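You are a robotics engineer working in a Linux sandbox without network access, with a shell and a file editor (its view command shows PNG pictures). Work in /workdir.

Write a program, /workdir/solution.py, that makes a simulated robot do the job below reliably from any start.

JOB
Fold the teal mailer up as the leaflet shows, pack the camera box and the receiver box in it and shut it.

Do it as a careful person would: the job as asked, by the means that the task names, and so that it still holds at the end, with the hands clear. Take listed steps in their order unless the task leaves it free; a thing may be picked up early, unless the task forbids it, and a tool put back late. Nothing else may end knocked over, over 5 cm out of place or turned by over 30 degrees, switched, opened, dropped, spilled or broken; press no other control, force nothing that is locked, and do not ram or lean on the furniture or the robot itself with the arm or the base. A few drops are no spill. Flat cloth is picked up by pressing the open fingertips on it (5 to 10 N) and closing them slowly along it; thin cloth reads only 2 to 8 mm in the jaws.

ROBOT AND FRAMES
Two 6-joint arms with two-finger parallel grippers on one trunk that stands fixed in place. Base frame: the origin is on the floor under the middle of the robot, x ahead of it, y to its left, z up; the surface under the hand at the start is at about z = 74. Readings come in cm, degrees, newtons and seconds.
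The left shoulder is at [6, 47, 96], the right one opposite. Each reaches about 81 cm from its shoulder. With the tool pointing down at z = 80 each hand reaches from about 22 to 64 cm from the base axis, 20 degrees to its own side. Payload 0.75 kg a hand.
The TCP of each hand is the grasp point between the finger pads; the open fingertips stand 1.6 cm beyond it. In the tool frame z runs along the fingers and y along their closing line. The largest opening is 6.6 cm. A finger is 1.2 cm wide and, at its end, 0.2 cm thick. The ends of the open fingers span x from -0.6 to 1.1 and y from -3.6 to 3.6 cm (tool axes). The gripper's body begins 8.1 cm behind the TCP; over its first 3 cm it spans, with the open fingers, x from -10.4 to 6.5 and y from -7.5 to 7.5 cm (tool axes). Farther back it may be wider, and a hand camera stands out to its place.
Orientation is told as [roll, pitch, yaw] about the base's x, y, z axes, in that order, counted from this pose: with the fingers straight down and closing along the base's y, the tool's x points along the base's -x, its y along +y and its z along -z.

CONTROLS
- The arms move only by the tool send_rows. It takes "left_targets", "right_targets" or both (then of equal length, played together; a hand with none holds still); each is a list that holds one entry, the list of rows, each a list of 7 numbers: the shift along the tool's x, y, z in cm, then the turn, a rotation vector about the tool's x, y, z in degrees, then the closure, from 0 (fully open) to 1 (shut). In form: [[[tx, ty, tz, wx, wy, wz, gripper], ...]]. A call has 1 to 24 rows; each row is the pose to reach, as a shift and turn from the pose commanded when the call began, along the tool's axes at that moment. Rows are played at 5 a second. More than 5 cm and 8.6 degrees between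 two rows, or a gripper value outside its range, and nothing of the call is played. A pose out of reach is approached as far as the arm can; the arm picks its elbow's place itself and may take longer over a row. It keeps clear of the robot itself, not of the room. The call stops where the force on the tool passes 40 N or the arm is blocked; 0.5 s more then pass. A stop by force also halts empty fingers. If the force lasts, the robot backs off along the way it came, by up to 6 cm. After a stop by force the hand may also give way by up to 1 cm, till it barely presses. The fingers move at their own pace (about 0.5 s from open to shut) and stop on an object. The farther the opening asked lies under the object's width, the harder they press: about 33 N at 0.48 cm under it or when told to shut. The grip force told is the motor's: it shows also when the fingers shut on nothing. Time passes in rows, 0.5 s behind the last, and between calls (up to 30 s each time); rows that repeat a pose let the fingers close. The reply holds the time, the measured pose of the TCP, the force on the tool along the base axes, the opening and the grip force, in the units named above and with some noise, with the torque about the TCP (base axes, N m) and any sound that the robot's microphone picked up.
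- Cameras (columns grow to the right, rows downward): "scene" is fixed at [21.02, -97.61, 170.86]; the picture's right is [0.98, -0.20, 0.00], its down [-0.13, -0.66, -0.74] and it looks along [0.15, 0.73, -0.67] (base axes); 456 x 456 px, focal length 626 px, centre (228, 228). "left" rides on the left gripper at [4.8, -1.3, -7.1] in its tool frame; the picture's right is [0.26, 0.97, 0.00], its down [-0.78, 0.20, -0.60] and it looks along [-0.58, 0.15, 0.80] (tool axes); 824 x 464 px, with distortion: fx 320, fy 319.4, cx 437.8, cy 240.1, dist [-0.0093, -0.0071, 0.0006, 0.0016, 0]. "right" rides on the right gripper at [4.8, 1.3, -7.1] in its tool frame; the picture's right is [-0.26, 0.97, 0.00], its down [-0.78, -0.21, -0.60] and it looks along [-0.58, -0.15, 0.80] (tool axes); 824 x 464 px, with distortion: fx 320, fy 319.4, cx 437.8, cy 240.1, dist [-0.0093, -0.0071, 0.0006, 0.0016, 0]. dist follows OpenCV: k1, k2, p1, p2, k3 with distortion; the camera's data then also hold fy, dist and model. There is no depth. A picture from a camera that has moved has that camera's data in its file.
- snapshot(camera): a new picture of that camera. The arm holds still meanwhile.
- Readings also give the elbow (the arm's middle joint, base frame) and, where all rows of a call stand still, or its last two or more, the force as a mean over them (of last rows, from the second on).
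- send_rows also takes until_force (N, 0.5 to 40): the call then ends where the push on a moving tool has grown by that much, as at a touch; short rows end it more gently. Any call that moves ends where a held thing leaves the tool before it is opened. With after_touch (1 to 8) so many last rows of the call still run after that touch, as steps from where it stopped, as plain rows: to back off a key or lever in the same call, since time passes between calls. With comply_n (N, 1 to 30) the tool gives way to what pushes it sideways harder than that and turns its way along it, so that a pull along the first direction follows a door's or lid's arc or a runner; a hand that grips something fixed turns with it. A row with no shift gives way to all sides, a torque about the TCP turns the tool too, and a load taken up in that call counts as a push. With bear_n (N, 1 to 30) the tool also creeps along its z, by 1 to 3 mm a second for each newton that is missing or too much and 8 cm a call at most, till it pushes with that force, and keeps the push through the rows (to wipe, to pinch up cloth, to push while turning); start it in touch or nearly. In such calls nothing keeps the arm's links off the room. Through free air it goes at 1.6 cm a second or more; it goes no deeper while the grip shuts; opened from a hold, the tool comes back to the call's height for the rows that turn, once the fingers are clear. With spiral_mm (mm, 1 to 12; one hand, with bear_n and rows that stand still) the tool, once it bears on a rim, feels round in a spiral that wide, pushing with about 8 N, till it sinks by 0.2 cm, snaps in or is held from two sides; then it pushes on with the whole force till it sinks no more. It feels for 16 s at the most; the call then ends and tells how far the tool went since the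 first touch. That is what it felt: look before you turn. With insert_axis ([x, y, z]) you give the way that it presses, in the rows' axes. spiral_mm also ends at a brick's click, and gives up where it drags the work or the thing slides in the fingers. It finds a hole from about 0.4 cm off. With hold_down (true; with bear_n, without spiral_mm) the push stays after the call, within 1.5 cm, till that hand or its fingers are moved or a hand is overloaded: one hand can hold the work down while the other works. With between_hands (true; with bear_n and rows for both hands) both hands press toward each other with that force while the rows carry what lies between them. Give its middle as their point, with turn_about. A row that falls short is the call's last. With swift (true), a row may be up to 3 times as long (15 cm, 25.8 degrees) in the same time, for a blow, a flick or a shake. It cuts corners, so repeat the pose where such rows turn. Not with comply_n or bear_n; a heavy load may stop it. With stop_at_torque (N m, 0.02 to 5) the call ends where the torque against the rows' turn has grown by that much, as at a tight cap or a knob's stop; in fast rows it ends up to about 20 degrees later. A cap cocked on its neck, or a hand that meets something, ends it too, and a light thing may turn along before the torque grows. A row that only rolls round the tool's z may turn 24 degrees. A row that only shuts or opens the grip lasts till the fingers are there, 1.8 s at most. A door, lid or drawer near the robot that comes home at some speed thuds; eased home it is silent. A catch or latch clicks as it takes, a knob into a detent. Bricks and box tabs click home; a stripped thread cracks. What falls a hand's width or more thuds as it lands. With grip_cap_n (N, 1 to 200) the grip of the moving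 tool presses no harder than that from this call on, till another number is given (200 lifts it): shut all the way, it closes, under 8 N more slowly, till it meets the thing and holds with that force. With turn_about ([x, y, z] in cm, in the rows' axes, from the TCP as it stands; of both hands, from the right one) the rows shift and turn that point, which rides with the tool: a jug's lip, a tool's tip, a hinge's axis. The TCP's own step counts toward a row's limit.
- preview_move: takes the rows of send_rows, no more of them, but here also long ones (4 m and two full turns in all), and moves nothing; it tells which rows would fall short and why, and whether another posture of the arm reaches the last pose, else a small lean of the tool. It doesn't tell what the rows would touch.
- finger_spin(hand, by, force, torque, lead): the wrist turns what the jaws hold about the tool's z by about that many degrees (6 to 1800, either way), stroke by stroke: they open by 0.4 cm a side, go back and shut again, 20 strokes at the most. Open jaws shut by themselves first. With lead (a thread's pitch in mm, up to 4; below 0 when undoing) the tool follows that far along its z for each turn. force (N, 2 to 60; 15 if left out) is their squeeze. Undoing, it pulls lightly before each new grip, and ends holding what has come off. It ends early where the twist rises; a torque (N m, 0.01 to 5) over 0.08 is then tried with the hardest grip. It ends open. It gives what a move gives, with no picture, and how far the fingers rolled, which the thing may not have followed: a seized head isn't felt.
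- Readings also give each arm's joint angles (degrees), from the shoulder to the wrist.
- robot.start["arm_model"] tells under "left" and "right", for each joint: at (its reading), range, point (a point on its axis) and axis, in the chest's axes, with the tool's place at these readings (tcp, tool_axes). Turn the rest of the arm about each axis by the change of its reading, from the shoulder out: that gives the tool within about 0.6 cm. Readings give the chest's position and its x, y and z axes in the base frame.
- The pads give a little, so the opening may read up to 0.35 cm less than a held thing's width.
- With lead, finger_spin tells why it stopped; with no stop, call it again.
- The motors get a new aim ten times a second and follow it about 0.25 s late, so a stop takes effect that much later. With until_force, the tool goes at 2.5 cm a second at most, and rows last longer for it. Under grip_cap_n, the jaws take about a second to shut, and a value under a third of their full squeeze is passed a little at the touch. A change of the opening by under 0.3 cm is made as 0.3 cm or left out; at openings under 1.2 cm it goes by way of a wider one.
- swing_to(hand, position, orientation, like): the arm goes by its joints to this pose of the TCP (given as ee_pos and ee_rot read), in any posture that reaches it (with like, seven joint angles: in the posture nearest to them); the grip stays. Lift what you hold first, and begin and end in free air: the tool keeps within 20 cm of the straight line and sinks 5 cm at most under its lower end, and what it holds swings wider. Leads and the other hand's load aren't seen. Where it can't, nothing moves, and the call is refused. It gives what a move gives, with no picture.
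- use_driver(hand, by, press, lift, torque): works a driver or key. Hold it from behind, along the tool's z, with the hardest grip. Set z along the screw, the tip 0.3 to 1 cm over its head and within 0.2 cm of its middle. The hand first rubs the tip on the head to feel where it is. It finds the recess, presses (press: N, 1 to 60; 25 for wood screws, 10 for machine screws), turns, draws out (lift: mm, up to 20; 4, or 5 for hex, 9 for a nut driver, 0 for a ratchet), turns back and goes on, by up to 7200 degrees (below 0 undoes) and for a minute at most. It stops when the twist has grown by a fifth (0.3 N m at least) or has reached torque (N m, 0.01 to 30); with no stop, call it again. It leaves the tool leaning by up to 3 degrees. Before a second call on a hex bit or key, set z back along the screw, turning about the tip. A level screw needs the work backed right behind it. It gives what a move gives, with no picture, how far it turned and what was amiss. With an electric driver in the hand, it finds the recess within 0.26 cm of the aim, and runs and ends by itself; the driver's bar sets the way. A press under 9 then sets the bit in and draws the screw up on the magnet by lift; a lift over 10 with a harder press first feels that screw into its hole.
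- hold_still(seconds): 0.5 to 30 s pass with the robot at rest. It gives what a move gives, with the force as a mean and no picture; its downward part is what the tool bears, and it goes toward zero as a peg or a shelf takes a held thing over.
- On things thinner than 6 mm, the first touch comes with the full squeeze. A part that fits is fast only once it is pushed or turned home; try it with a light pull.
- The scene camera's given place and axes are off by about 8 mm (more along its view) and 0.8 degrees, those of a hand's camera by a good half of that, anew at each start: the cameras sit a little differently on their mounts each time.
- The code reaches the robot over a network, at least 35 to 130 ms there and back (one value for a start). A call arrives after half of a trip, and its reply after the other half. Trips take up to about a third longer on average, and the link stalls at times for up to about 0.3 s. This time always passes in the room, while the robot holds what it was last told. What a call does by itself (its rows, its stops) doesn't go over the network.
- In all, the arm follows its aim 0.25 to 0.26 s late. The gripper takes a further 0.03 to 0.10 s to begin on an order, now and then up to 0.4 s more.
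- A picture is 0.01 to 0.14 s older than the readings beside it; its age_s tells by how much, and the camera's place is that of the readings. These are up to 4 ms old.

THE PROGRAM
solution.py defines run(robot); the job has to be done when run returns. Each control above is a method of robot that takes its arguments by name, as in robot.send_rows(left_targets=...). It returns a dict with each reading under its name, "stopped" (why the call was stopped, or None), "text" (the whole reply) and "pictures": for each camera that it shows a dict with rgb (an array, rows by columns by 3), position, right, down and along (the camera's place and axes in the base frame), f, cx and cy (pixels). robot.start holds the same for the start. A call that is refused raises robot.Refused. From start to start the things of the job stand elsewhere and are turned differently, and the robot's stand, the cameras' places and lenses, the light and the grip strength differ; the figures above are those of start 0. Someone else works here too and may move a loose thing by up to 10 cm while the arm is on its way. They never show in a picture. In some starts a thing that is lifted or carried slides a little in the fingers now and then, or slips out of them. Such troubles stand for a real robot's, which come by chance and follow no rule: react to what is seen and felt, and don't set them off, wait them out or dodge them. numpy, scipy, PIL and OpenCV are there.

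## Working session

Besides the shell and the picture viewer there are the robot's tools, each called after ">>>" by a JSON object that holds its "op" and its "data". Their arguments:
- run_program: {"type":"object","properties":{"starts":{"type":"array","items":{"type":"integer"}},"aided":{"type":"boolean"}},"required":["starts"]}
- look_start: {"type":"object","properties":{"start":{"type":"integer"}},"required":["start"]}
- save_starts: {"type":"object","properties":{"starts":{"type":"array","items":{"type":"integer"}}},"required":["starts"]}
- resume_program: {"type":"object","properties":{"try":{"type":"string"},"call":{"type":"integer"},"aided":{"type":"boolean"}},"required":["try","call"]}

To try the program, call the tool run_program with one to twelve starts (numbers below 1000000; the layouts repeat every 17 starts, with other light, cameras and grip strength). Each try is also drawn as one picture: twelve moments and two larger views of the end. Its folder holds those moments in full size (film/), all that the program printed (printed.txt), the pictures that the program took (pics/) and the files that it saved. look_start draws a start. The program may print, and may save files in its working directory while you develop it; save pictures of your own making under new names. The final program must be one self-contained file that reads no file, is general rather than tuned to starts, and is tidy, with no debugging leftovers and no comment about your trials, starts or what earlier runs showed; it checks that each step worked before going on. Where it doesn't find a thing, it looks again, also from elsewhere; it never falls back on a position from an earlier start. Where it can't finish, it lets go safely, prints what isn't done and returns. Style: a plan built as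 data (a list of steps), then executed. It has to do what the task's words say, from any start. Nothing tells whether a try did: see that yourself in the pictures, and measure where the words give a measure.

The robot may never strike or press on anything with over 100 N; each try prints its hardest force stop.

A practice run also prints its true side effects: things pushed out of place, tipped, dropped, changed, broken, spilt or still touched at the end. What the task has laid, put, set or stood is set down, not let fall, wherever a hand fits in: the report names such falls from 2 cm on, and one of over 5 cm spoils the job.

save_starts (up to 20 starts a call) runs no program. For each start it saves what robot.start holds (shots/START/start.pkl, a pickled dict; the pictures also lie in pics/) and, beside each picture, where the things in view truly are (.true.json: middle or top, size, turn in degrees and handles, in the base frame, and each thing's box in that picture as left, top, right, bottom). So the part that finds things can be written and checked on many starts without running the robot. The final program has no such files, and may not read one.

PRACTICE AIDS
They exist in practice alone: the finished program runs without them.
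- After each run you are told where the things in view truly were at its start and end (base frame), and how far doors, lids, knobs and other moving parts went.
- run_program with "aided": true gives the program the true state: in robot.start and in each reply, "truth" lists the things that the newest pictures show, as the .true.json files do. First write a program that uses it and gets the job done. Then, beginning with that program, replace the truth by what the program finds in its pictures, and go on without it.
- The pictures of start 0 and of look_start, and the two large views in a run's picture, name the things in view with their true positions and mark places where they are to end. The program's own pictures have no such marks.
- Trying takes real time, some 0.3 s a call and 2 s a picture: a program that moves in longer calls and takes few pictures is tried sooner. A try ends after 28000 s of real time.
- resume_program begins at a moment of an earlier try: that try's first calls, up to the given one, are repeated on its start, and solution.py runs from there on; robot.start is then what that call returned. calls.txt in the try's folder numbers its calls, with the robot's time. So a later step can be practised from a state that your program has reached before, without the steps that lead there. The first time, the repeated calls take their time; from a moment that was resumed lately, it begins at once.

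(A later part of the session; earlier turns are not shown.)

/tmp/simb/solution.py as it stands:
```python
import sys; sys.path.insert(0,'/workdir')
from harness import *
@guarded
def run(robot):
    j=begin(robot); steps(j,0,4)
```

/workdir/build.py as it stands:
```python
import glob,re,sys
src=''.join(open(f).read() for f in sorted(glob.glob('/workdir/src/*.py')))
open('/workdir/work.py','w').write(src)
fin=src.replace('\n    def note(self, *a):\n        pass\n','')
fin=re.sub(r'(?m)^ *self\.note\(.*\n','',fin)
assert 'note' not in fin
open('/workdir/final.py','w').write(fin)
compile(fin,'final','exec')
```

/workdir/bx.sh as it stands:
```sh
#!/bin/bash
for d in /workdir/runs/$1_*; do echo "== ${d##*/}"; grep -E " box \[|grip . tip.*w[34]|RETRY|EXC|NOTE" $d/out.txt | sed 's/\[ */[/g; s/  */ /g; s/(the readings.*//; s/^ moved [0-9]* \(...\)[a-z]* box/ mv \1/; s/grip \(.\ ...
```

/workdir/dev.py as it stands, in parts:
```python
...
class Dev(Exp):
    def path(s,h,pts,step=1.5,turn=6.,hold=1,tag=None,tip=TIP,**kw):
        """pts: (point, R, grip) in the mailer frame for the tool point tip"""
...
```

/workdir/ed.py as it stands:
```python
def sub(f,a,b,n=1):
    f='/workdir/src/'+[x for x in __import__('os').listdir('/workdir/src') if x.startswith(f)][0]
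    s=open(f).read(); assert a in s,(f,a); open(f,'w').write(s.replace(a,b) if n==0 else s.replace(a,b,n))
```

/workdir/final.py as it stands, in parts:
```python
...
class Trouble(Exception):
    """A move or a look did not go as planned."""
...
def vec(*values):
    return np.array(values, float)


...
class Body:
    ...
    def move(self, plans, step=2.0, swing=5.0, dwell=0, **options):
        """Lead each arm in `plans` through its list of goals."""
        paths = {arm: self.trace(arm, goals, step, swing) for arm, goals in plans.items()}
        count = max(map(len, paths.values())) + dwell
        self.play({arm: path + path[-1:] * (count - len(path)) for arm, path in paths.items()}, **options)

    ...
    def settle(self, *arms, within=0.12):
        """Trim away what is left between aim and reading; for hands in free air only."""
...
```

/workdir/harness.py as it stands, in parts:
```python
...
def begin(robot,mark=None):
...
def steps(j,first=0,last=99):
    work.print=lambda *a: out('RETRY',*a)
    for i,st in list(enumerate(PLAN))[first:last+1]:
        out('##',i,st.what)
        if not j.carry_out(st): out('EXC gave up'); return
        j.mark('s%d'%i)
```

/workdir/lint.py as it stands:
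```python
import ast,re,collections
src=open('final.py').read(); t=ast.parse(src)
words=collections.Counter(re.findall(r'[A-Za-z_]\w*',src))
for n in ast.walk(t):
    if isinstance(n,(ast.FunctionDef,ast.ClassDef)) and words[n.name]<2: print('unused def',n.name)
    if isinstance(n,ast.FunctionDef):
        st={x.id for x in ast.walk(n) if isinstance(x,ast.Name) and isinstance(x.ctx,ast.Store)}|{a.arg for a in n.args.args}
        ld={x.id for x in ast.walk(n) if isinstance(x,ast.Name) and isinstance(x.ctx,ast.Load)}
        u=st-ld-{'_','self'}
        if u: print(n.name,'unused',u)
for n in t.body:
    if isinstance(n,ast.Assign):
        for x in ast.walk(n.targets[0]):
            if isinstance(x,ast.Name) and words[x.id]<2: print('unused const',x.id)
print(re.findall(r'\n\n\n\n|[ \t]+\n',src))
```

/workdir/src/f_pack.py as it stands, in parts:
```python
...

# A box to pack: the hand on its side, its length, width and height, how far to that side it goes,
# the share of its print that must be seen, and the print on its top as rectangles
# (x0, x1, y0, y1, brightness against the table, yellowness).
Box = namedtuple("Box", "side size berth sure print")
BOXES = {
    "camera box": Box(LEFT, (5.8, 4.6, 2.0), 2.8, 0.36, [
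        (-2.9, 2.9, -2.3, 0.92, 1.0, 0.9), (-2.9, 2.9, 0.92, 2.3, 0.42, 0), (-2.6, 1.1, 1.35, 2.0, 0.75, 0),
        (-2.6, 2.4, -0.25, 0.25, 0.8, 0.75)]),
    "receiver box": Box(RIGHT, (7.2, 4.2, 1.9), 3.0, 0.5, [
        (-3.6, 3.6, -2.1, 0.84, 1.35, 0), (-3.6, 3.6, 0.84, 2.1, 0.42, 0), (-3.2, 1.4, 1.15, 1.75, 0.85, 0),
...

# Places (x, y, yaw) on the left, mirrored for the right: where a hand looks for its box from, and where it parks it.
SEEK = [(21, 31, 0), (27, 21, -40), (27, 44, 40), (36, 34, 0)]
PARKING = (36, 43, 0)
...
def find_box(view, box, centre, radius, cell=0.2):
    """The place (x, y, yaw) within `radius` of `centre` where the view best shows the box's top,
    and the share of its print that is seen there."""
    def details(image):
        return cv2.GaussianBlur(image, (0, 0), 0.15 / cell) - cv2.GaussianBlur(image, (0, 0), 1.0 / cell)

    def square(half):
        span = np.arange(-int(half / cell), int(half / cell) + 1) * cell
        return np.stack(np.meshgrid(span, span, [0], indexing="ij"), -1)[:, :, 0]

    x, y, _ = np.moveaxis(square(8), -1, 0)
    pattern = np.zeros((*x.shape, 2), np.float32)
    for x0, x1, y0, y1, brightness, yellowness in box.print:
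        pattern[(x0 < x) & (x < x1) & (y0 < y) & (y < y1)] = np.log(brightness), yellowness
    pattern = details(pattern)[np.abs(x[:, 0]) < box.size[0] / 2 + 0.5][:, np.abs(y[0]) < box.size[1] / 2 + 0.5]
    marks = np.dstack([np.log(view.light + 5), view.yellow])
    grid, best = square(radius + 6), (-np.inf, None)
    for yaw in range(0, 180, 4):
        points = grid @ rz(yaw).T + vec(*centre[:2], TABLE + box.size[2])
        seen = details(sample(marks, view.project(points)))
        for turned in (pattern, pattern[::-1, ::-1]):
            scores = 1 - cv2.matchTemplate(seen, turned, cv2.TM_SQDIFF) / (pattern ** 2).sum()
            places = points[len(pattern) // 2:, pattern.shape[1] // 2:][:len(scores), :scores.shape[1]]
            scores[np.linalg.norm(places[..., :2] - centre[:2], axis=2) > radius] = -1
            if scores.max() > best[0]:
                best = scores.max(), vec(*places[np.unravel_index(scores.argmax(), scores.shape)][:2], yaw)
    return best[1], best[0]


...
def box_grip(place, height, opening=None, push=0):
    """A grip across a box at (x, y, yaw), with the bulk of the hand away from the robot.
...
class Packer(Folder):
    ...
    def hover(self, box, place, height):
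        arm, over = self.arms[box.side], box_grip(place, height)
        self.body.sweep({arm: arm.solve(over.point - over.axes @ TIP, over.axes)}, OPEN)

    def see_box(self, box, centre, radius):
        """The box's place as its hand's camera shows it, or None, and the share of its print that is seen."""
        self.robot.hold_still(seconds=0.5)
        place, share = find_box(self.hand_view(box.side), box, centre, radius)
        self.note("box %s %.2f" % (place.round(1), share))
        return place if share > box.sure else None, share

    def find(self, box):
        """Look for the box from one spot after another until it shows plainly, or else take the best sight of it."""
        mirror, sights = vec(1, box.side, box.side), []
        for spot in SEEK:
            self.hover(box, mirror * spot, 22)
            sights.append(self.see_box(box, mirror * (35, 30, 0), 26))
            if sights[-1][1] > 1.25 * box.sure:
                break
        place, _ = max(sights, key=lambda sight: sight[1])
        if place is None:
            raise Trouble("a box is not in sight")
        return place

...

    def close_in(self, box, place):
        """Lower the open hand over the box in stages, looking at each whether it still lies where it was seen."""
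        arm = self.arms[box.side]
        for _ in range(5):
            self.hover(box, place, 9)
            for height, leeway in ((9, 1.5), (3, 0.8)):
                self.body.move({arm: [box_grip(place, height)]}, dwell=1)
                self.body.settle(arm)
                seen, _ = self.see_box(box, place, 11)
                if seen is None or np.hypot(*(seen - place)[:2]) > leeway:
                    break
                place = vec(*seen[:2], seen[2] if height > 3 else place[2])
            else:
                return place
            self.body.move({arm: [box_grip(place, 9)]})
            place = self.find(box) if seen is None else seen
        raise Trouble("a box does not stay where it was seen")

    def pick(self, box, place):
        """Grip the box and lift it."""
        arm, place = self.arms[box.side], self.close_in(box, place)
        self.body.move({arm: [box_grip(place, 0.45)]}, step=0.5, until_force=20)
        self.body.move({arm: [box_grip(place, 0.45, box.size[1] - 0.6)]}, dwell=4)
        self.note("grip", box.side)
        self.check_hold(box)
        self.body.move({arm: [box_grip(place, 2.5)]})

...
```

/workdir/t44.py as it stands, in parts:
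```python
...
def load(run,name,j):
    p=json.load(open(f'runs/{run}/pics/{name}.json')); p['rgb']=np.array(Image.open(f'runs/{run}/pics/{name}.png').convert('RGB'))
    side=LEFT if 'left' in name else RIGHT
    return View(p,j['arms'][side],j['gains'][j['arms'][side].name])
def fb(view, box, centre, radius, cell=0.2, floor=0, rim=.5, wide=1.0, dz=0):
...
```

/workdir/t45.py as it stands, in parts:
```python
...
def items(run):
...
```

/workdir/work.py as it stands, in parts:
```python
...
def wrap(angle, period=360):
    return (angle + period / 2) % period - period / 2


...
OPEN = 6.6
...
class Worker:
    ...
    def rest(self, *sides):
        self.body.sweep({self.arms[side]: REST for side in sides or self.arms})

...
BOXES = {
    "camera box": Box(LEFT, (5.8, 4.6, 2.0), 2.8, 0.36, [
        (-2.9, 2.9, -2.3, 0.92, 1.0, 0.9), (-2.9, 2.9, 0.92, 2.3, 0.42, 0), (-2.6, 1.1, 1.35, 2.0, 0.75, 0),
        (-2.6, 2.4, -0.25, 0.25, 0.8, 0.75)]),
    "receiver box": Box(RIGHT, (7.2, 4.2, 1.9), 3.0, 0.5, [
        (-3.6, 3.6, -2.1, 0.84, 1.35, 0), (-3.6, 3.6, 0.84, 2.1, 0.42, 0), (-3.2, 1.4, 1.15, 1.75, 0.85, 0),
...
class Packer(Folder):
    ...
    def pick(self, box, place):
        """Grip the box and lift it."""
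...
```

```bash
cd /workdir && cat > t47.py <<'E'
from t45 import *
def one(it):
    run,name,true=it
    j=pickle.load(open(f'runs/{run}/mark_s0.pkl','rb'))[0]
    v=load(run,name,j); bn='camera box' if 'left' in name else 'receiver box'; b=BOXES[bn]; h=v.origin[2]-TABLE
    if h>26: return None
    p,s=fb(v,b,true,11); q,t=fb(v,b,true,11,wide=.7,floor=55,rim=.1)
    d=rz(true[2]).T@vec(*(q-true)[:2],0)
    return bn,h,d[0],d[1],wrap(q[2]-true[2],180),s,t
if __name__=='__main__':
    runs=[os.path.basename(r) for p in ('110','120','123') for r in sorted(glob.glob(f'runs/{p}_*'))]
    I=[i for r in runs for i in items(r)]
    cv2.setNumThreads(1)
    with Pool(2) as p: R=[r for r in p.map(one,I) if r]
    for bn in BOXES:
        for lo,hi in ((15,26),(0,15)):
            A=np.array([r[2:] for r in R if r[0]==bn and lo<r[1]<=hi]); print(bn,lo,len(A),'mean',A.mean(0),'min',A.min(0),'max',A.max(0))
E
timeout 500 python3 t47.py
```

```text
camera box 15 36 mean [-0.02 -0.01 -0.33  0.81  0.85] min [-0.2  -0.2  -4.    0.72  0.78] max [0.2  0.   0.   0.9  0.92]
camera box 0 6 mean [0.   0.   0.   0.72 0.82] min [-0.2   0.    0.    0.6   0.79] max [0.2  0.   0.   0.79 0.89]
receiver box 15 48 mean [ 0.01 -0.    0.    0.74  0.75] min [-0.2  -0.2  -4.    0.61  0.62] max [0.2  0.2  4.   0.82 0.85]
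receiver box 0 13 mean [0.02 0.   0.   0.34 0.68] min [0.   0.   0.   0.15 0.54] max [0.2  0.   0.   0.6  0.77]
```

```bash
cd /workdir && python3 - <<'E'
from ed import sub
sub('f','''# A box to pack: the hand on its side, its length, width and height, how far to that side it goes,
# the share of its print that must be seen, and the print on its top as rectangles
# (x0, x1, y0, y1, brightness against the table, yellowness).
Box = namedtuple("Box", "side size berth sure print")''','''# A box to pack: the hand on its side, its length, width and height, how far to that side it goes,
# and the print on its top as rectangles (x0, x1, y0, y1, brightness against the table, yellowness).
Box = namedtuple("Box", "side size berth print")''')
sub('f','2.8, 0.36, [','2.8, [')
sub('f','3.0, 0.5, [','3.0, [')
sub('f','''
# Places (x, y, yaw) on the left''','''
# The share of a box's print that must be seen to take it for the box, and the share that ends the search for it.
SEEN, PLAINLY_SEEN = 0.48, 0.63

# Places (x, y, yaw) on the left''')
sub('f','cv2.GaussianBlur(image, (0, 0), 1.0 / cell)','cv2.GaussianBlur(image, (0, 0), 0.7 / cell)')
sub('f','[np.abs(x[:, 0]) < box.size[0] / 2 + 0.5][:, np.abs(y[0]) < box.size[1] / 2 + 0.5]','[np.abs(x[:, 0]) < box.size[0] / 2 + 0.1][:, np.abs(y[0]) < box.size[1] / 2 + 0.1]')
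sub('f','np.log(view.light + 5)','np.log(view.light.clip(55) + 5)')
sub('f','share > box.sure else','share > SEEN else')
sub('f','1.25 * box.sure','PLAINLY_SEEN')
s=open('src/f_pack.py').read()
a=s.index('    def close_in'); b=s.index('    def pick')
s=s[:a]+'''    def sight(self, box, place, height):
        """Look for the box with the open hand this high over its last place: where it is, and how far from there."""
        arm = self.arms[box.side]
        self.body.move({arm: [box_grip(place, height)]}, dwell=1)
        self.body.settle(arm)
        seen, _ = self.see_box(box, place, 11)
        return seen, np.inf if seen is None else np.hypot(*(seen - place)[:2])

    def close_in(self, box, place):
        """Lower the open hand over the box, making sure on the way that it still lies where it was seen."""
        for _ in range(5):
            self.hover(box, place, 9)
            seen, shift = self.sight(box, place, 9)
            if shift < 1.5:
                place = seen
                for height in (3, 9):
                    seen, shift = self.sight(box, place, height)
                    if shift < 0.8:
                        return vec(*seen[:2], place[2])
            place = self.find(box) if seen is None else seen
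        raise Trouble("a box does not stay where it was seen")

'''+s[b:]
open('src/f_pack.py','w').write(s)
E
python3 build.py; python3 lint.py; awk 'length>120' final.py; python3 - <<'E'
import numpy as np
for cell in (.2,):
    span=np.arange(-int(8/cell),int(8/cell)+1)*cell
    for L in (5.8,4.6,7.2,4.2): print(L,(np.abs(span)<L/2+.1).sum(),(np.abs(span)<L/2+.11).sum(),(np.abs(span)<L/2+.09).sum())
E
```

```text
unused def run
[]
5.8 29 31 29
4.6 23 25 23
7.2 37 37 37
4.2 21 23 21
```

```bash
cd /workdir && python3 - <<'E'
from ed import sub
sub('f','box.size[0] / 2 + 0.1][:, np.abs(y[0]) < box.size[1] / 2 + 0.1]','box.size[0] / 2 + 0.05][:, np.abs(y[0]) < box.size[1] / 2 + 0.05]')
E
python3 build.py; cat solution.py
```

```text
import sys; sys.path.insert(0,'/workdir')
from harness import *
@guarded
def run(robot):
    j=begin(robot); steps(j,0,2)
```

>>> {"op": "run_program", "data": {"starts": [300,301,308,306], "aided": true}}

```text
start 300: the program ran to its end; ended at 137 s after 91 calls; force stops 0; side effects: none; picture: runs/124_start300/film.png
truly, at the start (base frame, cm): teal mailer middle [35.5, 3.8, 74.1], turned -59.0 degrees; camera box middle [33.8, 33.1, 75.0], turned -118.0 degrees; teal mailer inside top [35.9, 4.0, 74.3], turned -59.0 degrees; receiver box middle [32.0, -27.2, 74.9], turned -146.0 degrees; teal mailer left back ear middle [37.1, 18.1, 74.1], turned to 0.0 degrees (shut 90.0, open 0.0); teal mailer left lid wing middle [45.1, 21.8, 74.1], turned to 0.0 degrees (shut 90.0, open 0.0); teal mailer left inner wall middle [25.5, 20.4, 74.1], turned to 0.0 degrees (shut 90.0, open 0.0); teal mailer left wall top middle [27.3, 17.5, 74.1], turned to 0.0 degrees (shut 90.0, open 0.0); teal mailer left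 outer wall middle [29.1, 14.5, 74.1], turned to -0.0 degrees (shut 90.0, open 0.0); teal mailer right front ear middle [34.0, -10.5, 74.1], turned to -0.0 degrees (shut 90.0, open 0.0); teal mailer right outer wall middle [42.0, -6.9, 74.1], turned to -0.0 degrees (shut 90.0, open 0.0); teal mailer back wall middle [43.1, 8.3, 74.1], turned to -0.0 degrees (shut 90.0, open 0.0); teal mailer lid middle [50.5, 12.8, 74.1], turned to -0.0 degrees (shut 90.0, open 0.0); teal mailer right wall top middle [43.8, -9.9, 74.1], turned to 0.0 degrees (shut 90.0, open 0.0); teal mailer front wall middle [28.0, -0.7, 74.1], turned to 0.0 degrees (shut 90.0, open 0.0); teal mailer right inner wall middle [45.5, -12.9, 74.1], turned to 0.0 degrees (shut 90.0, open 0.0)
truly, at the end (base frame, cm): teal mailer middle [35.5, 3.8, 74.1], turned -59.0 degrees; camera box middle [36.9, 43.1, 75.0], turned 179.0 degrees; teal mailer inside top [35.9, 4.0, 74.3], turned -59.0 degrees; receiver box middle [36.9, -43.1, 74.9], turned -179.0 degrees; teal mailer left inner wall middle [25.5, 20.4, 74.1], turned to 0.0 degrees (shut 90.0, open 0.0); teal mailer left wall top middle [27.3, 17.5, 74.1], turned to 0.0 degrees (shut 90.0, open 0.0); teal mailer left back ear middle [37.1, 18.1, 74.1], turned to 0.0 degrees (shut 90.0, open 0.0); teal mailer left outer wall middle [29.1, 14.5, 74.1], turned to -0.0 degrees (shut 90.0, open 0.0); teal mailer left lid wing middle [45.1, 21.8, 74.1], turned to 0.0 degrees (shut 90.0, open 0.0); teal mailer left front ear middle [22.2, 9.2, 74.1], turned to -0.0 degrees (shut 90.0, open 0.0); teal mailer right front ear middle [34.0, -10.5, 74.1], turned to -0.0 degrees (shut 90.0, open 0.0); teal mailer right inner wall middle [45.5, -12.9, 74.1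], turned to 0.0 degrees (shut 90.0, open 0.0)
truly, parts that move: teal mailer left back ear turns from 90 (shut) to 0 (open) degrees: 0 at the start, 0 to 0 on the way, 0 at the end; teal mailer left lid wing turns from 90 (shut) to 0 (open) degrees: 0 at the start, 0 to 0 on the way, 0 at the end; teal mailer left inner wall turns from 90 (shut) to 0 (open) degrees: 0 at the start, 0 to 0 on the way, 0 at the end; teal mailer left wall top turns from 90 (shut) to 0 (open) degrees: 0 at the start, 0 to 0 on the way, 0 at the end; teal mailer left outer wall turns from 90 (shut) to 0 (open) degrees: -0 at the start, -0 to -0 on the way, -0 at the end; teal mailer right front ear turns from 90 (shut) to 0 (open) degrees: -0 at the start, -0 to -0 on the way, -0 at the end; teal mailer right outer wall turns from 90 (shut) to 0 (open) degrees: -0 at the start, -0 to -0 on the way, -0 at the end; teal mailer back wall turns from 90 (shut) to 0 (open) degrees: -0 at the start, -0 to -0 on the way, -0 at the end

start 301: the program ran to its end; ended at 140 s after 95 calls; force stops 0; side effects: none; picture: runs/124_start301/film.png
truly, at the start (base frame, cm): teal mailer middle [31.2, -6.6, 74.1], turned -70.0 degrees; camera box middle [39.5, 19.8, 75.0], turned 120.0 degrees; teal mailer inside top [31.6, -6.5, 74.3], turned -70.0 degrees; receiver box middle [31.6, -33.2, 74.9], turned 1.0 degrees; teal mailer right inner wall middle [37.8, -24.9, 74.1], turned to 0.0 degrees (shut 90.0, open 0.0); teal mailer right wall top middle [36.6, -21.7, 74.1], turned to 0.0 degrees (shut 90.0, open 0.0); teal mailer right outer wall middle [35.5, -18.4, 74.1], turned to -0.0 degrees (shut 90.0, open 0.0); teal mailer left back ear middle [35.5, 7.1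, 74.1], turned to 0.0 degrees (shut 90.0, open 0.0); teal mailer right back ear middle [43.3, -14.5, 74.1], turned to 0.0 degrees (shut 90.0, open 0.0); teal mailer left outer wall middle [27.0, 5.2, 74.1], turned to -0.0 degrees (shut 90.0, open 0.0); teal mailer right front ear middle [27.0, -20.3, 74.1], turned to -0.0 degrees (shut 90.0, open 0.0); teal mailer left wall top middle [25.9, 8.4, 74.1], turned to 0.0 degrees (shut 90.0, open 0.0); teal mailer left lid wing middle [44.1, 9.2, 74.1], turned to 0.0 degrees (shut 90.0, open 0.0); teal mailer left inner wall middle [24.7, 11.7, 74.1], turned to 0.0 degrees (shut 90.0, open 0.0); teal mailer back wall middle [39.5, -3.6, 74.1], turned to -0.0 degrees (shut 90.0, open 0.0); teal mailer right lid wing middle [51.2, -10.6, 74.1], turned to 0.0 degrees (shut 90.0, open 0.0)
truly, at the end (base frame, cm): teal mailer middle [31.2, -6.6, 74.1], turned -70.0 degrees; camera box middle [36.6, 43.1, 75.0], turned 180.0 degrees; teal mailer inside top [31.6, -6.5, 74.3], turned -70.0 degrees; receiver box middle [36.6, -43.2, 74.9], turned 0.0 degrees; teal mailer right front ear middle [27.0, -20.3, 74.1], turned to -0.0 degrees (shut 90.0, open 0.0); teal mailer right inner wall middle [37.8, -24.9, 74.1], turned to 0.0 degrees (shut 90.0, open 0.0); teal mailer right wall top middle [36.6, -21.7, 74.1], turned to 0.0 degrees (shut 90.0, open 0.0); teal mailer right outer wall middle [35.5, -18.4, 74.1], turned to -0.0 degrees (shut 90.0, open 0.0); teal mailer left inner wall middle [24.7, 11.7, 74.1], turned to 0.0 degrees (shut 90.0, open 0.0); teal mailer front wall middle [23.0, -9.6, 74.1], turned to 0.0 degrees (shut 90.0, open 0.0); teal mailer left wall top middle [25.9, 8.4, 74.1], turned to 0.0 degrees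 (shut 90.0, open 0.0); teal mailer right back ear middle [43.3, -14.5, 74.1], turned to 0.0 degrees (shut 90.0, open 0.0)
truly, parts that move: teal mailer right inner wall turns from 90 (shut) to 0 (open) degrees: 0 at the start, 0 to 0 on the way, 0 at the end; teal mailer right wall top turns from 90 (shut) to 0 (open) degrees: 0 at the start, 0 to 0 on the way, 0 at the end; teal mailer right outer wall turns from 90 (shut) to 0 (open) degrees: -0 at the start, -0 to -0 on the way, -0 at the end; teal mailer left back ear turns from 90 (shut) to 0 (open) degrees: 0 at the start, 0 to 0 on the way, 0 at the end; teal mailer right back ear turns from 90 (shut) to 0 (open) degrees: 0 at the start, 0 to 0 on the way, 0 at the end; teal mailer left outer wall turns from 90 (shut) to 0 (open) degrees: -0 at the start, -0 to -0 on the way, -0 at the end; teal mailer right front ear turns from 90 (shut) to 0 (open) degrees: -0 at the start, -0 to -0 on the way, -0 at the end; teal mailer left wall top turns from 90 (shut) to 0 (open) degrees: 0 at the start, 0 to 0 on the way, 0 at the end

start 308: the program ran to its end; ended at 143 s after 93 calls; force stops 0; side effects: none; picture: runs/124_start308/film.png
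truly, at the start (base frame, cm): teal mailer middle [29.5, -1.4, 74.1], turned -60.0 degrees; camera box middle [29.9, 28.6, 75.0], turned 31.0 degrees; teal mailer inside top [29.9, -1.2, 74.3], turned -60.0 degrees; receiver box middle [27.3, -28.2, 74.9], turned 94.0 degrees; teal mailer right inner wall middle [39.1, -18.3, 74.1], turned to 0.0 degrees (shut 90.0, open 0.0); teal mailer right wall top middle [37.4, -15.3, 74.1], turned to 0.0 degrees (shut 90.0, open 0.0); teal mailer right outer wall middle [35.7, -12.3, 74.1], turned to -0.0 degrees (shut 90.0, open 0.0); teal mailer left back ear middle [31.3, 12.8, 74.1], turned to 0.0 degrees (shut 90.0, open 0.0); teal mailer right front ear middle [27.7, -15.7, 74.1], turned to -0.0 degrees (shut 90.0, open 0.0); teal mailer left lid wing middle [39.5, 16.4, 74.1], turned to 0.0 degrees (shut 90.0, open 0.0); teal mailer right back ear middle [42.7, -7.1, 74.1], turned to 0.0 degrees (shut 90.0, open 0.0); teal mailer left outer wall middle [23.3, 9.4, 74.1], turned to -0.0 degrees (shut 90.0, open 0.0); teal mailer left wall top middle [21.6, 12.4, 74.1], turned to 0.0 degrees (shut 90.0, open 0.0); teal mailer back wall middle [37.2, 2.9, 74.1], turned to -0.0 degrees (shut 90.0, open 0.0); teal mailer left inner wall middle [19.9, 15.4, 74.1], turned to 0.0 degrees (shut 90.0, open 0.0); teal mailer lid middle [44.7, 7.2, 74.1], turned to -0.0 degrees (shut 90.0, open 0.0)
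truly, at the end (base frame, cm): teal mailer middle [29.5, -1.4, 74.1], turned -60.0 degrees; camera box middle [35.4, 43.5, 75.0], turned 0.0 degrees; teal mailer inside top [29.9, -1.2, 74.3], turned -60.0 degrees; receiver box middle [36.1, -42.9, 74.9], turned -179.0 degrees; teal mailer left inner wall middle [19.9, 15.4, 74.1], turned to 0.0 degrees (shut 90.0, open 0.0); teal mailer right front ear middle [27.7, -15.7, 74.1], turned to -0.0 degrees (shut 90.0, open 0.0); teal mailer left wall top middle [21.6, 12.4, 74.1], turned to 0.0 degrees (shut 90.0, open 0.0); teal mailer right inner wall middle [39.1, -18.3, 74.1], turned to 0.0 degrees (shut 90.0, open 0.0); teal mailer left back ear middle [31.3, 12.8, 74.1], turned to 0.0 degrees (shut 90.0, open 0.0); teal mailer left lid wing middle [39.5, 16.4, 74.1], turned to 0.0 degrees (shut 90.0, open 0.0); teal mailer right wall top middle [37.4, -15.3, 74.1], turned to 0.0 degrees (shut 90.0, open 0.0); teal mailer left outer wall middle [23.3, 9.4, 74.1], turned to -0.0 degrees (shut 90.0, open 0.0); teal mailer right outer wall middle [35.7, -12.3, 74.1], turned to -0.0 degrees (shut 90.0, open 0.0); teal mailer front wall middle [21.9, -5.8, 74.1], turned to 0.0 degrees (shut 90.0, open 0.0)
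truly, parts that move: teal mailer right inner wall turns from 90 (shut) to 0 (open) degrees: 0 at the start, 0 to 0 on the way, 0 at the end; teal mailer right wall top turns from 90 (shut) to 0 (open) degrees: 0 at the start, 0 to 0 on the way, 0 at the end; teal mailer right outer wall turns from 90 (shut) to 0 (open) degrees: -0 at the start, -0 to -0 on the way, -0 at the end; teal mailer left back ear turns from 90 (shut) to 0 (open) degrees: 0 at the start, 0 to 0 on the way, 0 at the end; teal mailer right front ear turns from 90 (shut) to 0 (open) degrees: -0 at the start, -0 to -0 on the way, -0 at the end; teal mailer left lid wing turns from 90 (shut) to 0 (open) degrees: 0 at the start, 0 to 0 on the way, 0 at the end; teal mailer right back ear turns from 90 (shut) to 0 (open) degrees: 0 at the start, 0 to 0 on the way, 0 at the end; teal mailer left outer wall turns from 90 (shut) to 0 (open) degrees: -0 at the start, -0 to -0 on the way, -0 at the end

start 306: the program ran to its end; ended at 129 s after 90 calls; force stops 0; side effects: none; picture: runs/124_start306/film.png
truly, at the start (base frame, cm): teal mailer middle [32.1, -4.8, 74.1], turned -106.0 degrees; camera box middle [30.7, 27.0, 75.0], turned -41.0 degrees; teal mailer inside top [32.5, -5.0, 74.3], turned -106.0 degrees; receiver box middle [35.9, -34.8, 74.9], turned 179.0 degrees; teal mailer left outer wall middle [35.6, 7.2, 74.1], turned to -0.0 degrees (shut 90.0, open 0.0); teal mailer left wall top middle [36.6, 10.5, 74.1], turned to 0.0 degrees (shut 90.0, open 0.0); teal mailer left inner wall middle [37.5, 13.8, 74.1], turned to 0.0 degrees (shut 90.0, open 0.0); teal mailer left front ear middle [27.0, 8.6, 74.1], turned to -0.0 degrees (shut 90.0, open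 0.0); teal mailer left back ear middle [43.7, 3.8, 74.1], turned to 0.0 degrees (shut 90.0, open 0.0); teal mailer front wall middle [23.7, -2.4, 74.1], turned to 0.0 degrees (shut 90.0, open 0.0); teal mailer right back ear middle [37.3, -18.3, 74.1], turned to 0.0 degrees (shut 90.0, open 0.0); teal mailer back wall middle [40.6, -7.3, 74.1], turned to -0.0 degrees (shut 90.0, open 0.0); teal mailer right wall top middle [27.7, -20.2, 74.1], turned to 0.0 degrees (shut 90.0, open 0.0); teal mailer right outer wall middle [28.7, -16.9, 74.1], turned to -0.0 degrees (shut 90.0, open 0.0); teal mailer right inner wall middle [26.7, -23.5, 74.1], turned to 0.0 degrees (shut 90.0, open 0.0); teal mailer right lid wing middle [46.0, -19.8, 74.1], turned to 0.0 degrees (shut 90.0, open 0.0)
truly, at the end (base frame, cm): teal mailer middle [32.1, -4.8, 74.1], turned -106.0 degrees; camera box middle [36.2, 43.0, 75.0], turned -1.0 degrees; teal mailer inside top [32.5, -5.0, 74.3], turned -106.0 degrees; receiver box middle [36.0, -43.2, 74.9], turned 180.0 degrees; teal mailer right inner wall middle [26.7, -23.5, 74.1], turned to 0.0 degrees (shut 90.0, open 0.0); teal mailer right wall top middle [27.7, -20.2, 74.1], turned to 0.0 degrees (shut 90.0, open 0.0); teal mailer right outer wall middle [28.7, -16.9, 74.1], turned to -0.0 degrees (shut 90.0, open 0.0); teal mailer right back ear middle [37.3, -18.3, 74.1], turned to 0.0 degrees (shut 90.0, open 0.0); teal mailer right front ear middle [20.6, -13.5, 74.1], turned to -0.0 degrees (shut 90.0, open 0.0); teal mailer right lid wing middle [46.0, -19.8, 74.1], turned to 0.0 degrees (shut 90.0, open 0.0); teal mailer left inner wall middle [37.5, 13.8, 74.1], turned to 0.0 degrees (shut 90.0, open 0.0); teal mailer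 left front ear middle [27.0, 8.6, 74.1], turned to -0.0 degrees (shut 90.0, open 0.0); teal mailer left wall top middle [36.6, 10.5, 74.1], turned to 0.0 degrees (shut 90.0, open 0.0)
truly, parts that move: teal mailer left outer wall turns from 90 (shut) to 0 (open) degrees: -0 at the start, -0 to -0 on the way, -0 at the end; teal mailer left wall top turns from 90 (shut) to 0 (open) degrees: 0 at the start, 0 to 0 on the way, 0 at the end; teal mailer left inner wall turns from 90 (shut) to 0 (open) degrees: 0 at the start, 0 to 0 on the way, 0 at the end; teal mailer left front ear turns from 90 (shut) to 0 (open) degrees: -0 at the start, -0 to -0 on the way, -0 at the end; teal mailer left back ear turns from 90 (shut) to 0 (open) degrees: 0 at the start, 0 to 0 on the way, 0 at the end; teal mailer front wall turns from 90 (shut) to 0 (open) degrees: 0 at the start, 0 to 0 on the way, 0 at the end; teal mailer right back ear turns from 90 (shut) to 0 (open) degrees: 0 at the start, 0 to 0 on the way, 0 at the end; teal mailer back wall turns from 90 (shut) to 0 (open) degrees: -0 at the start, -0 to -0 on the way, -0 at the end
```

```bash
cd /workdir && ./bx.sh 124 | cut -c1-1200
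```

```text
== 124_start300
47 box [32.9 33. 64. ] 0.75 |52 box [32.9 33. 64. ] 0.83 |58 box [32.9 33. 64. ] 0.80 |60 grip l e[-0.1 0.2 -0.1] F[0 1 6] w4.52/21 | mv cam [33.4, 33.3, 76.9] -117.0 0| mv cam [36.9, 43.1, 77.2] 179.0 0| mv cam [36.9, 43.1, 75.0] 179.0 0|67 box [36. 43. 0.] 0.87 |71 box [31.1 -27.2 32. ] 0.83 |76 box [31. -27.3 32. ] 0.78 |81 box [31. -27.3 32. ] 0.66 |83 grip r e[0.1 -0.1 0.1] F[-1 0 3] w4.06/17 | mv rec [31.7, -27.3, 76.8] -146.0 1| mv rec [36.8, -43.1, 76.8] -179.0 1| mv rec [36.9, -43.1, 74.9] -179.0 0|90 box [36. -43. 0.] 0.76 |
== 124_start301
47 box [19. 29.2 92. ] 0.27 |50 box [38.6 19.8 120. ] 0.80 |55 box [38.6 19.8 120. ] 0.87 |60 box [38.6 19.8 120. ] 0.86 |62 grip l e[0. -0. -0.] F[-2 3 4] w4.47/32 | mv cam [39.3, 20.0, 76.8] 120.0 1| mv cam [36.8, 43.1, 76.9] 180.0 1| mv cam [36.6, 43.1, 75.0] 180.0 1|69 box [35.6 43.2 0. ] 0.84 |73 box [31. -33.2 0. ] 0.84 |79 box [31. -33. 0.] 0.70 |85 box [31. -33.2 0. ] 0.62 |87 grip r e[-0.2 0. -0.1] F[1 0 3] w4.01/31 | mv rec [31.5, -33.5, 77.0] 0.0 0| mv rec [36.5, -43.2, 77.0] 0.0 0| mv rec [36.6, -43.2, 75.0] 0.0 0|94 box [36. -43.2 0. ] 0.75 |
== 124_start306
47 box [30.7 27.1 140. ] 0.79 |52 box [30.7 27.1 140. ] 0.88 |58 box [30.7 27.1 140. ] 0.81 |60 grip l e[0. 0. 0.] F[0 -1 4] w4.51/19 | mv cam [30.7, 27.1, 77.0] -42.0 0| mv cam [35.9, 43.1, 77.1] -2.0 1| mv cam [36.2, 43.0, 75.1] -1.0 1|67 box [36.2 43. 0. ] 0.80 |71 box [35.6 -34.6 0. ] 0.85 |76 box [35.6 -34.6 0. ] 0.69 |80 box [35.6 -34.6 0. ] 0.72 |82 grip r e[0.1 -0.1 0. ] F[1 -1 2] w4.07/16 | mv rec [35.9, -34.7, 77.0] 180.0 0| mv rec [36.0, -43.2, 76.9] 180.0 0| mv rec [36.0, -43.2, 75.0] 180.0 0|89 box [35.6 -43.2 0. ] 0.77 |
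== 124_start308
47 box [30.1 28.5 28. ] 0.74 |54 box [30.2 28.4 32. ] 0.76 |60 box [30.1 28.5 32. ] 0.77 |62 grip l e[-0.1 0.2 0. ] F[-2 2 3] w4.48/32 | mv cam [29.6, 29.0, 76.7] 32.0 1| mv cam [35.3, 43.5, 76.8] 0.0 0| mv cam [35.3, 43.5, 75.0] 0.0 0|69 box [35.8 43.2 0. ] 0.79 |73 box [27.1 -28.3 92. ] 0.81 |80 box [27.1 -28.3 92. ] 0.80 |83 box [27.1 -28.3 92. ] 0.75 |85 grip r e[-0.1 0.1 0. ] F[0 -1 3] w4.01/31 | mv rec [27.1, -28.3, 77.1] 93.0 0| mv rec [35.9, -42.8, 76.8] -179.0 2| mv rec [36.1, -42.9, 75.0] -179.0 1|92 box [35.8 -43. 0. ] 0.78 |
```

```bash
cd /workdir && cat > solution.py <<'E'
import sys; sys.path.insert(0,'/workdir')
from harness import *
@guarded
def run(robot):
    j=begin(robot); steps(j,0,0)
    for i,name in ((1,'camera box'),(2,'receiver box')):
        box=BOXES[name]; arm=j.arms[box.side]
        j.pick(box,j.find(box))
        place=vec(23.8,box.side*35,85)
        j.body.move({arm:[box_grip(place,2.5)]},dwell=1)
        j.body.move({arm:[box_grip(place,0.45,push=2)]},step=.7,dwell=1)
        j.body.move({arm:[box_grip(place,0.45,OPEN)]},dwell=3)
        j.body.move({arm:[box_grip(place,9)]})
        j.rest(box.side)
        steps(j,i,i)
E
```

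```text
(no output)
```

>>> {"op": "run_program", "data": {"starts": [300,306], "aided": true}}

```text
start 300: the program ran to its end; ended at 199 s after 132 calls; force stops 0; side effects: none; picture: runs/125_start300/film.png
truly, at the start (base frame, cm): teal mailer middle [35.5, 3.8, 74.1], turned -59.0 degrees; camera box middle [33.8, 33.1, 75.0], turned -118.0 degrees; teal mailer inside top [35.9, 4.0, 74.3], turned -59.0 degrees; receiver box middle [32.0, -27.2, 74.9], turned -146.0 degrees; teal mailer left back ear middle [37.1, 18.1, 74.1], turned to 0.0 degrees (shut 90.0, open 0.0); teal mailer left lid wing middle [45.1, 21.8, 74.1], turned to 0.0 degrees (shut 90.0, open 0.0); teal mailer left inner wall middle [25.5, 20.4, 74.1], turned to 0.0 degrees (shut 90.0, open 0.0); teal mailer left wall top middle [27.3, 17.5, 74.1], turned to 0.0 degrees (shut 90.0, open 0.0); teal mailer left outer wall middle [29.1, 14.5, 74.1], turned to -0.0 degrees (shut 90.0, open 0.0); teal mailer right front ear middle [34.0, -10.5, 74.1], turned to -0.0 degrees (shut 90.0, open 0.0); teal mailer right outer wall middle [42.0, -6.9, 74.1], turned to -0.0 degrees (shut 90.0, open 0.0); teal mailer back wall middle [43.1, 8.3, 74.1], turned to -0.0 degrees (shut 90.0, open 0.0); teal mailer lid middle [50.5, 12.8, 74.1], turned to -0.0 degrees (shut 90.0, open 0.0); teal mailer right wall top middle [43.8, -9.9, 74.1], turned to 0.0 degrees (shut 90.0, open 0.0); teal mailer front wall middle [28.0, -0.7, 74.1], turned to 0.0 degrees (shut 90.0, open 0.0); teal mailer right inner wall middle [45.5, -12.9, 74.1], turned to 0.0 degrees (shut 90.0, open 0.0)
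truly, at the end (base frame, cm): teal mailer middle [35.5, 3.8, 74.1], turned -59.0 degrees; camera box middle [36.9, 42.8, 75.0], turned -179.0 degrees; teal mailer inside top [35.9, 4.0, 74.3], turned -59.0 degrees; receiver box middle [36.7, -43.3, 74.9], turned -180.0 degrees; teal mailer left inner wall middle [25.5, 20.4, 74.1], turned to 0.0 degrees (shut 90.0, open 0.0); teal mailer left wall top middle [27.3, 17.5, 74.1], turned to 0.0 degrees (shut 90.0, open 0.0); teal mailer left back ear middle [37.1, 18.1, 74.1], turned to 0.0 degrees (shut 90.0, open 0.0); teal mailer left outer wall middle [29.1, 14.5, 74.1], turned to -0.0 degrees (shut 90.0, open 0.0); teal mailer left lid wing middle [45.1, 21.8, 74.1], turned to 0.0 degrees (shut 90.0, open 0.0); teal mailer left front ear middle [22.2, 9.2, 74.1], turned to -0.0 degrees (shut 90.0, open 0.0); teal mailer right front ear middle [34.0, -10.5, 74.1], turned to -0.0 degrees (shut 90.0, open 0.0); teal mailer right inner wall middle [45.5, -12.9, 74.1], turned to 0.0 degrees (shut 90.0, open 0.0)
truly, parts that move: teal mailer left back ear turns from 90 (shut) to 0 (open) degrees: 0 at the start, 0 to 0 on the way, 0 at the end; teal mailer left lid wing turns from 90 (shut) to 0 (open) degrees: 0 at the start, 0 to 0 on the way, 0 at the end; teal mailer left inner wall turns from 90 (shut) to 0 (open) degrees: 0 at the start, 0 to 0 on the way, 0 at the end; teal mailer left wall top turns from 90 (shut) to 0 (open) degrees: 0 at the start, 0 to 0 on the way, 0 at the end; teal mailer left outer wall turns from 90 (shut) to 0 (open) degrees: -0 at the start, -0 to -0 on the way, -0 at the end; teal mailer right front ear turns from 90 (shut) to 0 (open) degrees: -0 at the start, -0 to -0 on the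 way, -0 at the end; teal mailer right outer wall turns from 90 (shut) to 0 (open) degrees: -0 at the start, -0 to -0 on the way, -0 at the end; teal mailer back wall turns from 90 (shut) to 0 (open) degrees: -0 at the start, -0 to -0 on the way, -0 at the end

start 306: the program ran to its end; ended at 213 s after 146 calls; force stops 0; side effects: none; picture: runs/125_start306/film.png
truly, at the start (base frame, cm): teal mailer middle [32.1, -4.8, 74.1], turned -106.0 degrees; camera box middle [30.7, 27.0, 75.0], turned -41.0 degrees; teal mailer inside top [32.5, -5.0, 74.3], turned -106.0 degrees; receiver box middle [35.9, -34.8, 74.9], turned 179.0 degrees; teal mailer left outer wall middle [35.6, 7.2, 74.1], turned to -0.0 degrees (shut 90.0, open 0.0); teal mailer left wall top middle [36.6, 10.5, 74.1], turned to 0.0 degrees (shut 90.0, open 0.0); teal mailer left inner wall middle [37.5, 13.8, 74.1], turned to 0.0 degrees (shut 90.0, open 0.0); teal mailer left front ear middle [27.0, 8.6, 74.1], turned to -0.0 degrees (shut 90.0, open 0.0); teal mailer left back ear middle [43.7, 3.8, 74.1], turned to 0.0 degrees (shut 90.0, open 0.0); teal mailer front wall middle [23.7, -2.4, 74.1], turned to 0.0 degrees (shut 90.0, open 0.0); teal mailer right back ear middle [37.3, -18.3, 74.1], turned to 0.0 degrees (shut 90.0, open 0.0); teal mailer back wall middle [40.6, -7.3, 74.1], turned to -0.0 degrees (shut 90.0, open 0.0); teal mailer right wall top middle [27.7, -20.2, 74.1], turned to 0.0 degrees (shut 90.0, open 0.0); teal mailer right outer wall middle [28.7, -16.9, 74.1], turned to -0.0 degrees (shut 90.0, open 0.0); teal mailer right inner wall middle [26.7, -23.5, 74.1], turned to 0.0 degrees (shut 90.0, open 0.0); teal mailer right lid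 wing middle [46.0, -19.8, 74.1], turned to 0.0 degrees (shut 90.0, open 0.0)
truly, at the end (base frame, cm): teal mailer middle [32.1, -4.8, 74.1], turned -106.0 degrees; camera box middle [35.8, 42.8, 75.0], turned 0.0 degrees; teal mailer inside top [32.5, -5.0, 74.3], turned -106.0 degrees; receiver box middle [29.0, -38.6, 74.9], turned -132.0 degrees; teal mailer left inner wall middle [37.5, 13.8, 74.1], turned to 0.0 degrees (shut 90.0, open 0.0); teal mailer left wall top middle [36.6, 10.5, 74.1], turned to 0.0 degrees (shut 90.0, open 0.0); teal mailer left front ear middle [27.0, 8.6, 74.1], turned to -0.0 degrees (shut 90.0, open 0.0); teal mailer right inner wall middle [26.7, -23.5, 74.1], turned to 0.0 degrees (shut 90.0, open 0.0); teal mailer left outer wall middle [35.6, 7.2, 74.1], turned to -0.0 degrees (shut 90.0, open 0.0); teal mailer right wall top middle [27.7, -20.2, 74.1], turned to 0.0 degrees (shut 90.0, open 0.0); teal mailer left back ear middle [43.7, 3.8, 74.1], turned to 0.0 degrees (shut 90.0, open 0.0); teal mailer right outer wall middle [28.7, -16.9, 74.1], turned to -0.0 degrees (shut 90.0, open 0.0); teal mailer right back ear middle [37.3, -18.3, 74.1], turned to 0.0 degrees (shut 90.0, open 0.0); teal mailer front wall middle [23.7, -2.4, 74.1], turned to 0.0 degrees (shut 90.0, open 0.0); teal mailer right front ear middle [20.6, -13.5, 74.1], turned to -0.0 degrees (shut 90.0, open 0.0); teal mailer right lid wing middle [46.0, -19.8, 74.1], turned to 0.0 degrees (shut 90.0, open 0.0)
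truly, parts that move: teal mailer left outer wall turns from 90 (shut) to 0 (open) degrees: -0 at the start, -0 to -0 on the way, -0 at the end; teal mailer left wall top turns from 90 (shut) to 0 (open) degrees: 0 at the start, 0 to 0 on the way, 0 at the end; teal mailer left inner wall turns from 90 (shut) to 0 (open) degrees: 0 at the start, 0 to 0 on the way, 0 at the end; teal mailer left front ear turns from 90 (shut) to 0 (open) degrees: -0 at the start, -0 to -0 on the way, -0 at the end; teal mailer left back ear turns from 90 (shut) to 0 (open) degrees: 0 at the start, 0 to 0 on the way, 0 at the end; teal mailer front wall turns from 90 (shut) to 0 (open) degrees: 0 at the start, 0 to 0 on the way, 0 at the end; teal mailer right back ear turns from 90 (shut) to 0 (open) degrees: 0 at the start, 0 to 0 on the way, 0 at the end; teal mailer back wall turns from 90 (shut) to 0 (open) degrees: -0 at the start, -0 to -0 on the way, -0 at the end
```

```bash
cd /workdir && ./bx.sh 125 | cut -c1-2200
```

```text
== 125_start300
47 box [32.9 33. 64. ] 0.73 |53 box [32.9 33. 64. ] 0.82 |56 box [32.9 33. 64. ] 0.80 |58 grip l e[-0. 0.2 0. ] F[-1 1 4] w4.49/21 | mv cam [33.4, 33.3, 76.9] -116.0 1| mv cam [24.6, 35.1, 77.8] -95.0 15| mv cam [24.5, 35.2, 75.7] -95.0 15|67 box [23.3 35.1 84. ] 0.83 |73 box [23.3 35.1 84. ] 0.85 |79 box [23.3 35.1 84. ] 0.80 |81 grip l e[0. -0.1 0.3] F[1 5 25] w4.64/27 | mv cam [23.9, 35.2, 76.9] -96.0 1| mv cam [36.8, 43.0, 76.2] -179.0 15| mv cam [36.9, 42.8, 75.0] -179.0 1|88 box [36. 42.8 0. ] 0.84 |92 box [31. -27.3 32. ] 0.82 |97 box [31. -27.3 32. ] 0.72 |100 box [31. -27.3 32. ] 0.67 |102 grip r e[-0.2 0.1 -0.1] F[-1 0 6] w4.06/17 | mv rec [31.8, -27.4, 76.9] -147.0 1| mv rec [24.8, -34.7, 77.8] -94.0 15| mv rec [24.7, -34.8, 75.6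] -94.0 15|111 box [23.6 -34.8 88. ] 0.83 |117 box [23.6 -34.8 88. ] 0.75 |122 box [23.6 -34.8 88. ] 0.66 |124 grip r e[-0. -0. 0.3] F[-2 0 18] w4.25/27 | mv rec [24.4, -34.9, 77.0] -92.0 0| mv rec [36.5, -43.0, 76.1] 180.0 15| mv rec [36.7, -43.3, 74.9] -180.0 0|131 box [35.8 -43.2 0. ] 0.73 |
== 125_start306
47 box [30.8 27.1 136. ] 0.80 |52 box [30.8 27.1 140. ] 0.84 |57 box [30.8 27.1 140. ] 0.77 |59 grip l e[-0. -0. -0.] F[-1 0 4] w4.51/20 | mv cam [30.8, 27.1, 77.0] -41.0 0| mv cam [24.4, 34.5, 77.8] 74.0 14| mv cam [23.8, 35.2, 75.8] 84.0 15|69 box [23.7 35.4 84. ] 0.79 |76 box [23.7 35.4 84. ] 0.77 |82 box [23.7 35.4 84. ] 0.76 |84 grip l e[0. -0. 0.3] F[-2 2 20] w4.66/25 | mv cam [23.6, 35.3, 76.9] 84.0 1| mv cam [35.7, 42.9, 76.3] 0.0 14| mv cam [35.8, 42.8, 75.0] 0.0 0|91 box [35.8 42.8 0. ] 0.86 |95 box [35.6 -34.6 0. ] 0.86 |101 box [35.6 -34.6 0. ] 0.72 |106 box [35.6 -34.6 0. ] 0.64 |108 grip r e[0.1 -0. -0. ] F[0 -1 1] w4.07/16 | mv rec [35.7, -34.9, 76.8] 179.0 1| mv rec [24.3, -35.4, 77.7] -95.0 15| mv rec [24.1, -35.5, 75.8] -95.0 15|117 box [23.8 -35.5 84. ] 0.84 |122 box [23.8 -35.3 84. ] 0.80 |126 box [23.8 -35.3 84. ] 0.75 |128 grip r e[-0.2 0.2 0.4] F[-4 3 18] w4.18/24 | mv rec [23.8, -35.7, 76.9] -96.0 1| mv rec [29.0, -38.6, 74.9] -132.0 0| NOTE 130 stopped in row 11 (right hand) : the held thing left the tool; the commanded pose is now the measured one|RETRY Trouble at 'set the receiver box aside': a move was cut short: stopped in row 11 (right hand): the held thing left the tool;|145 box [28.8 -38.4 48. ] 0.86 |
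```

```bash
cd /workdir && python3 build.py; python3 lint.py; awk 'length>120' final.py; cp final.py solution.py; cp final.py old/final_126.py; rm -rf old/src_126; cp -r src old/src_126; wc -l solution.py; grep -n "note\|import\|open(" solution.py
```

```text
unused def run
[]
1542 solution.py
6:import re
7:from collections import namedtuple
8:from contextlib import suppress
10:import cv2
11:import numpy as np
12:from scipy import ndimage
13:from scipy.spatial.transform import Rotation
```

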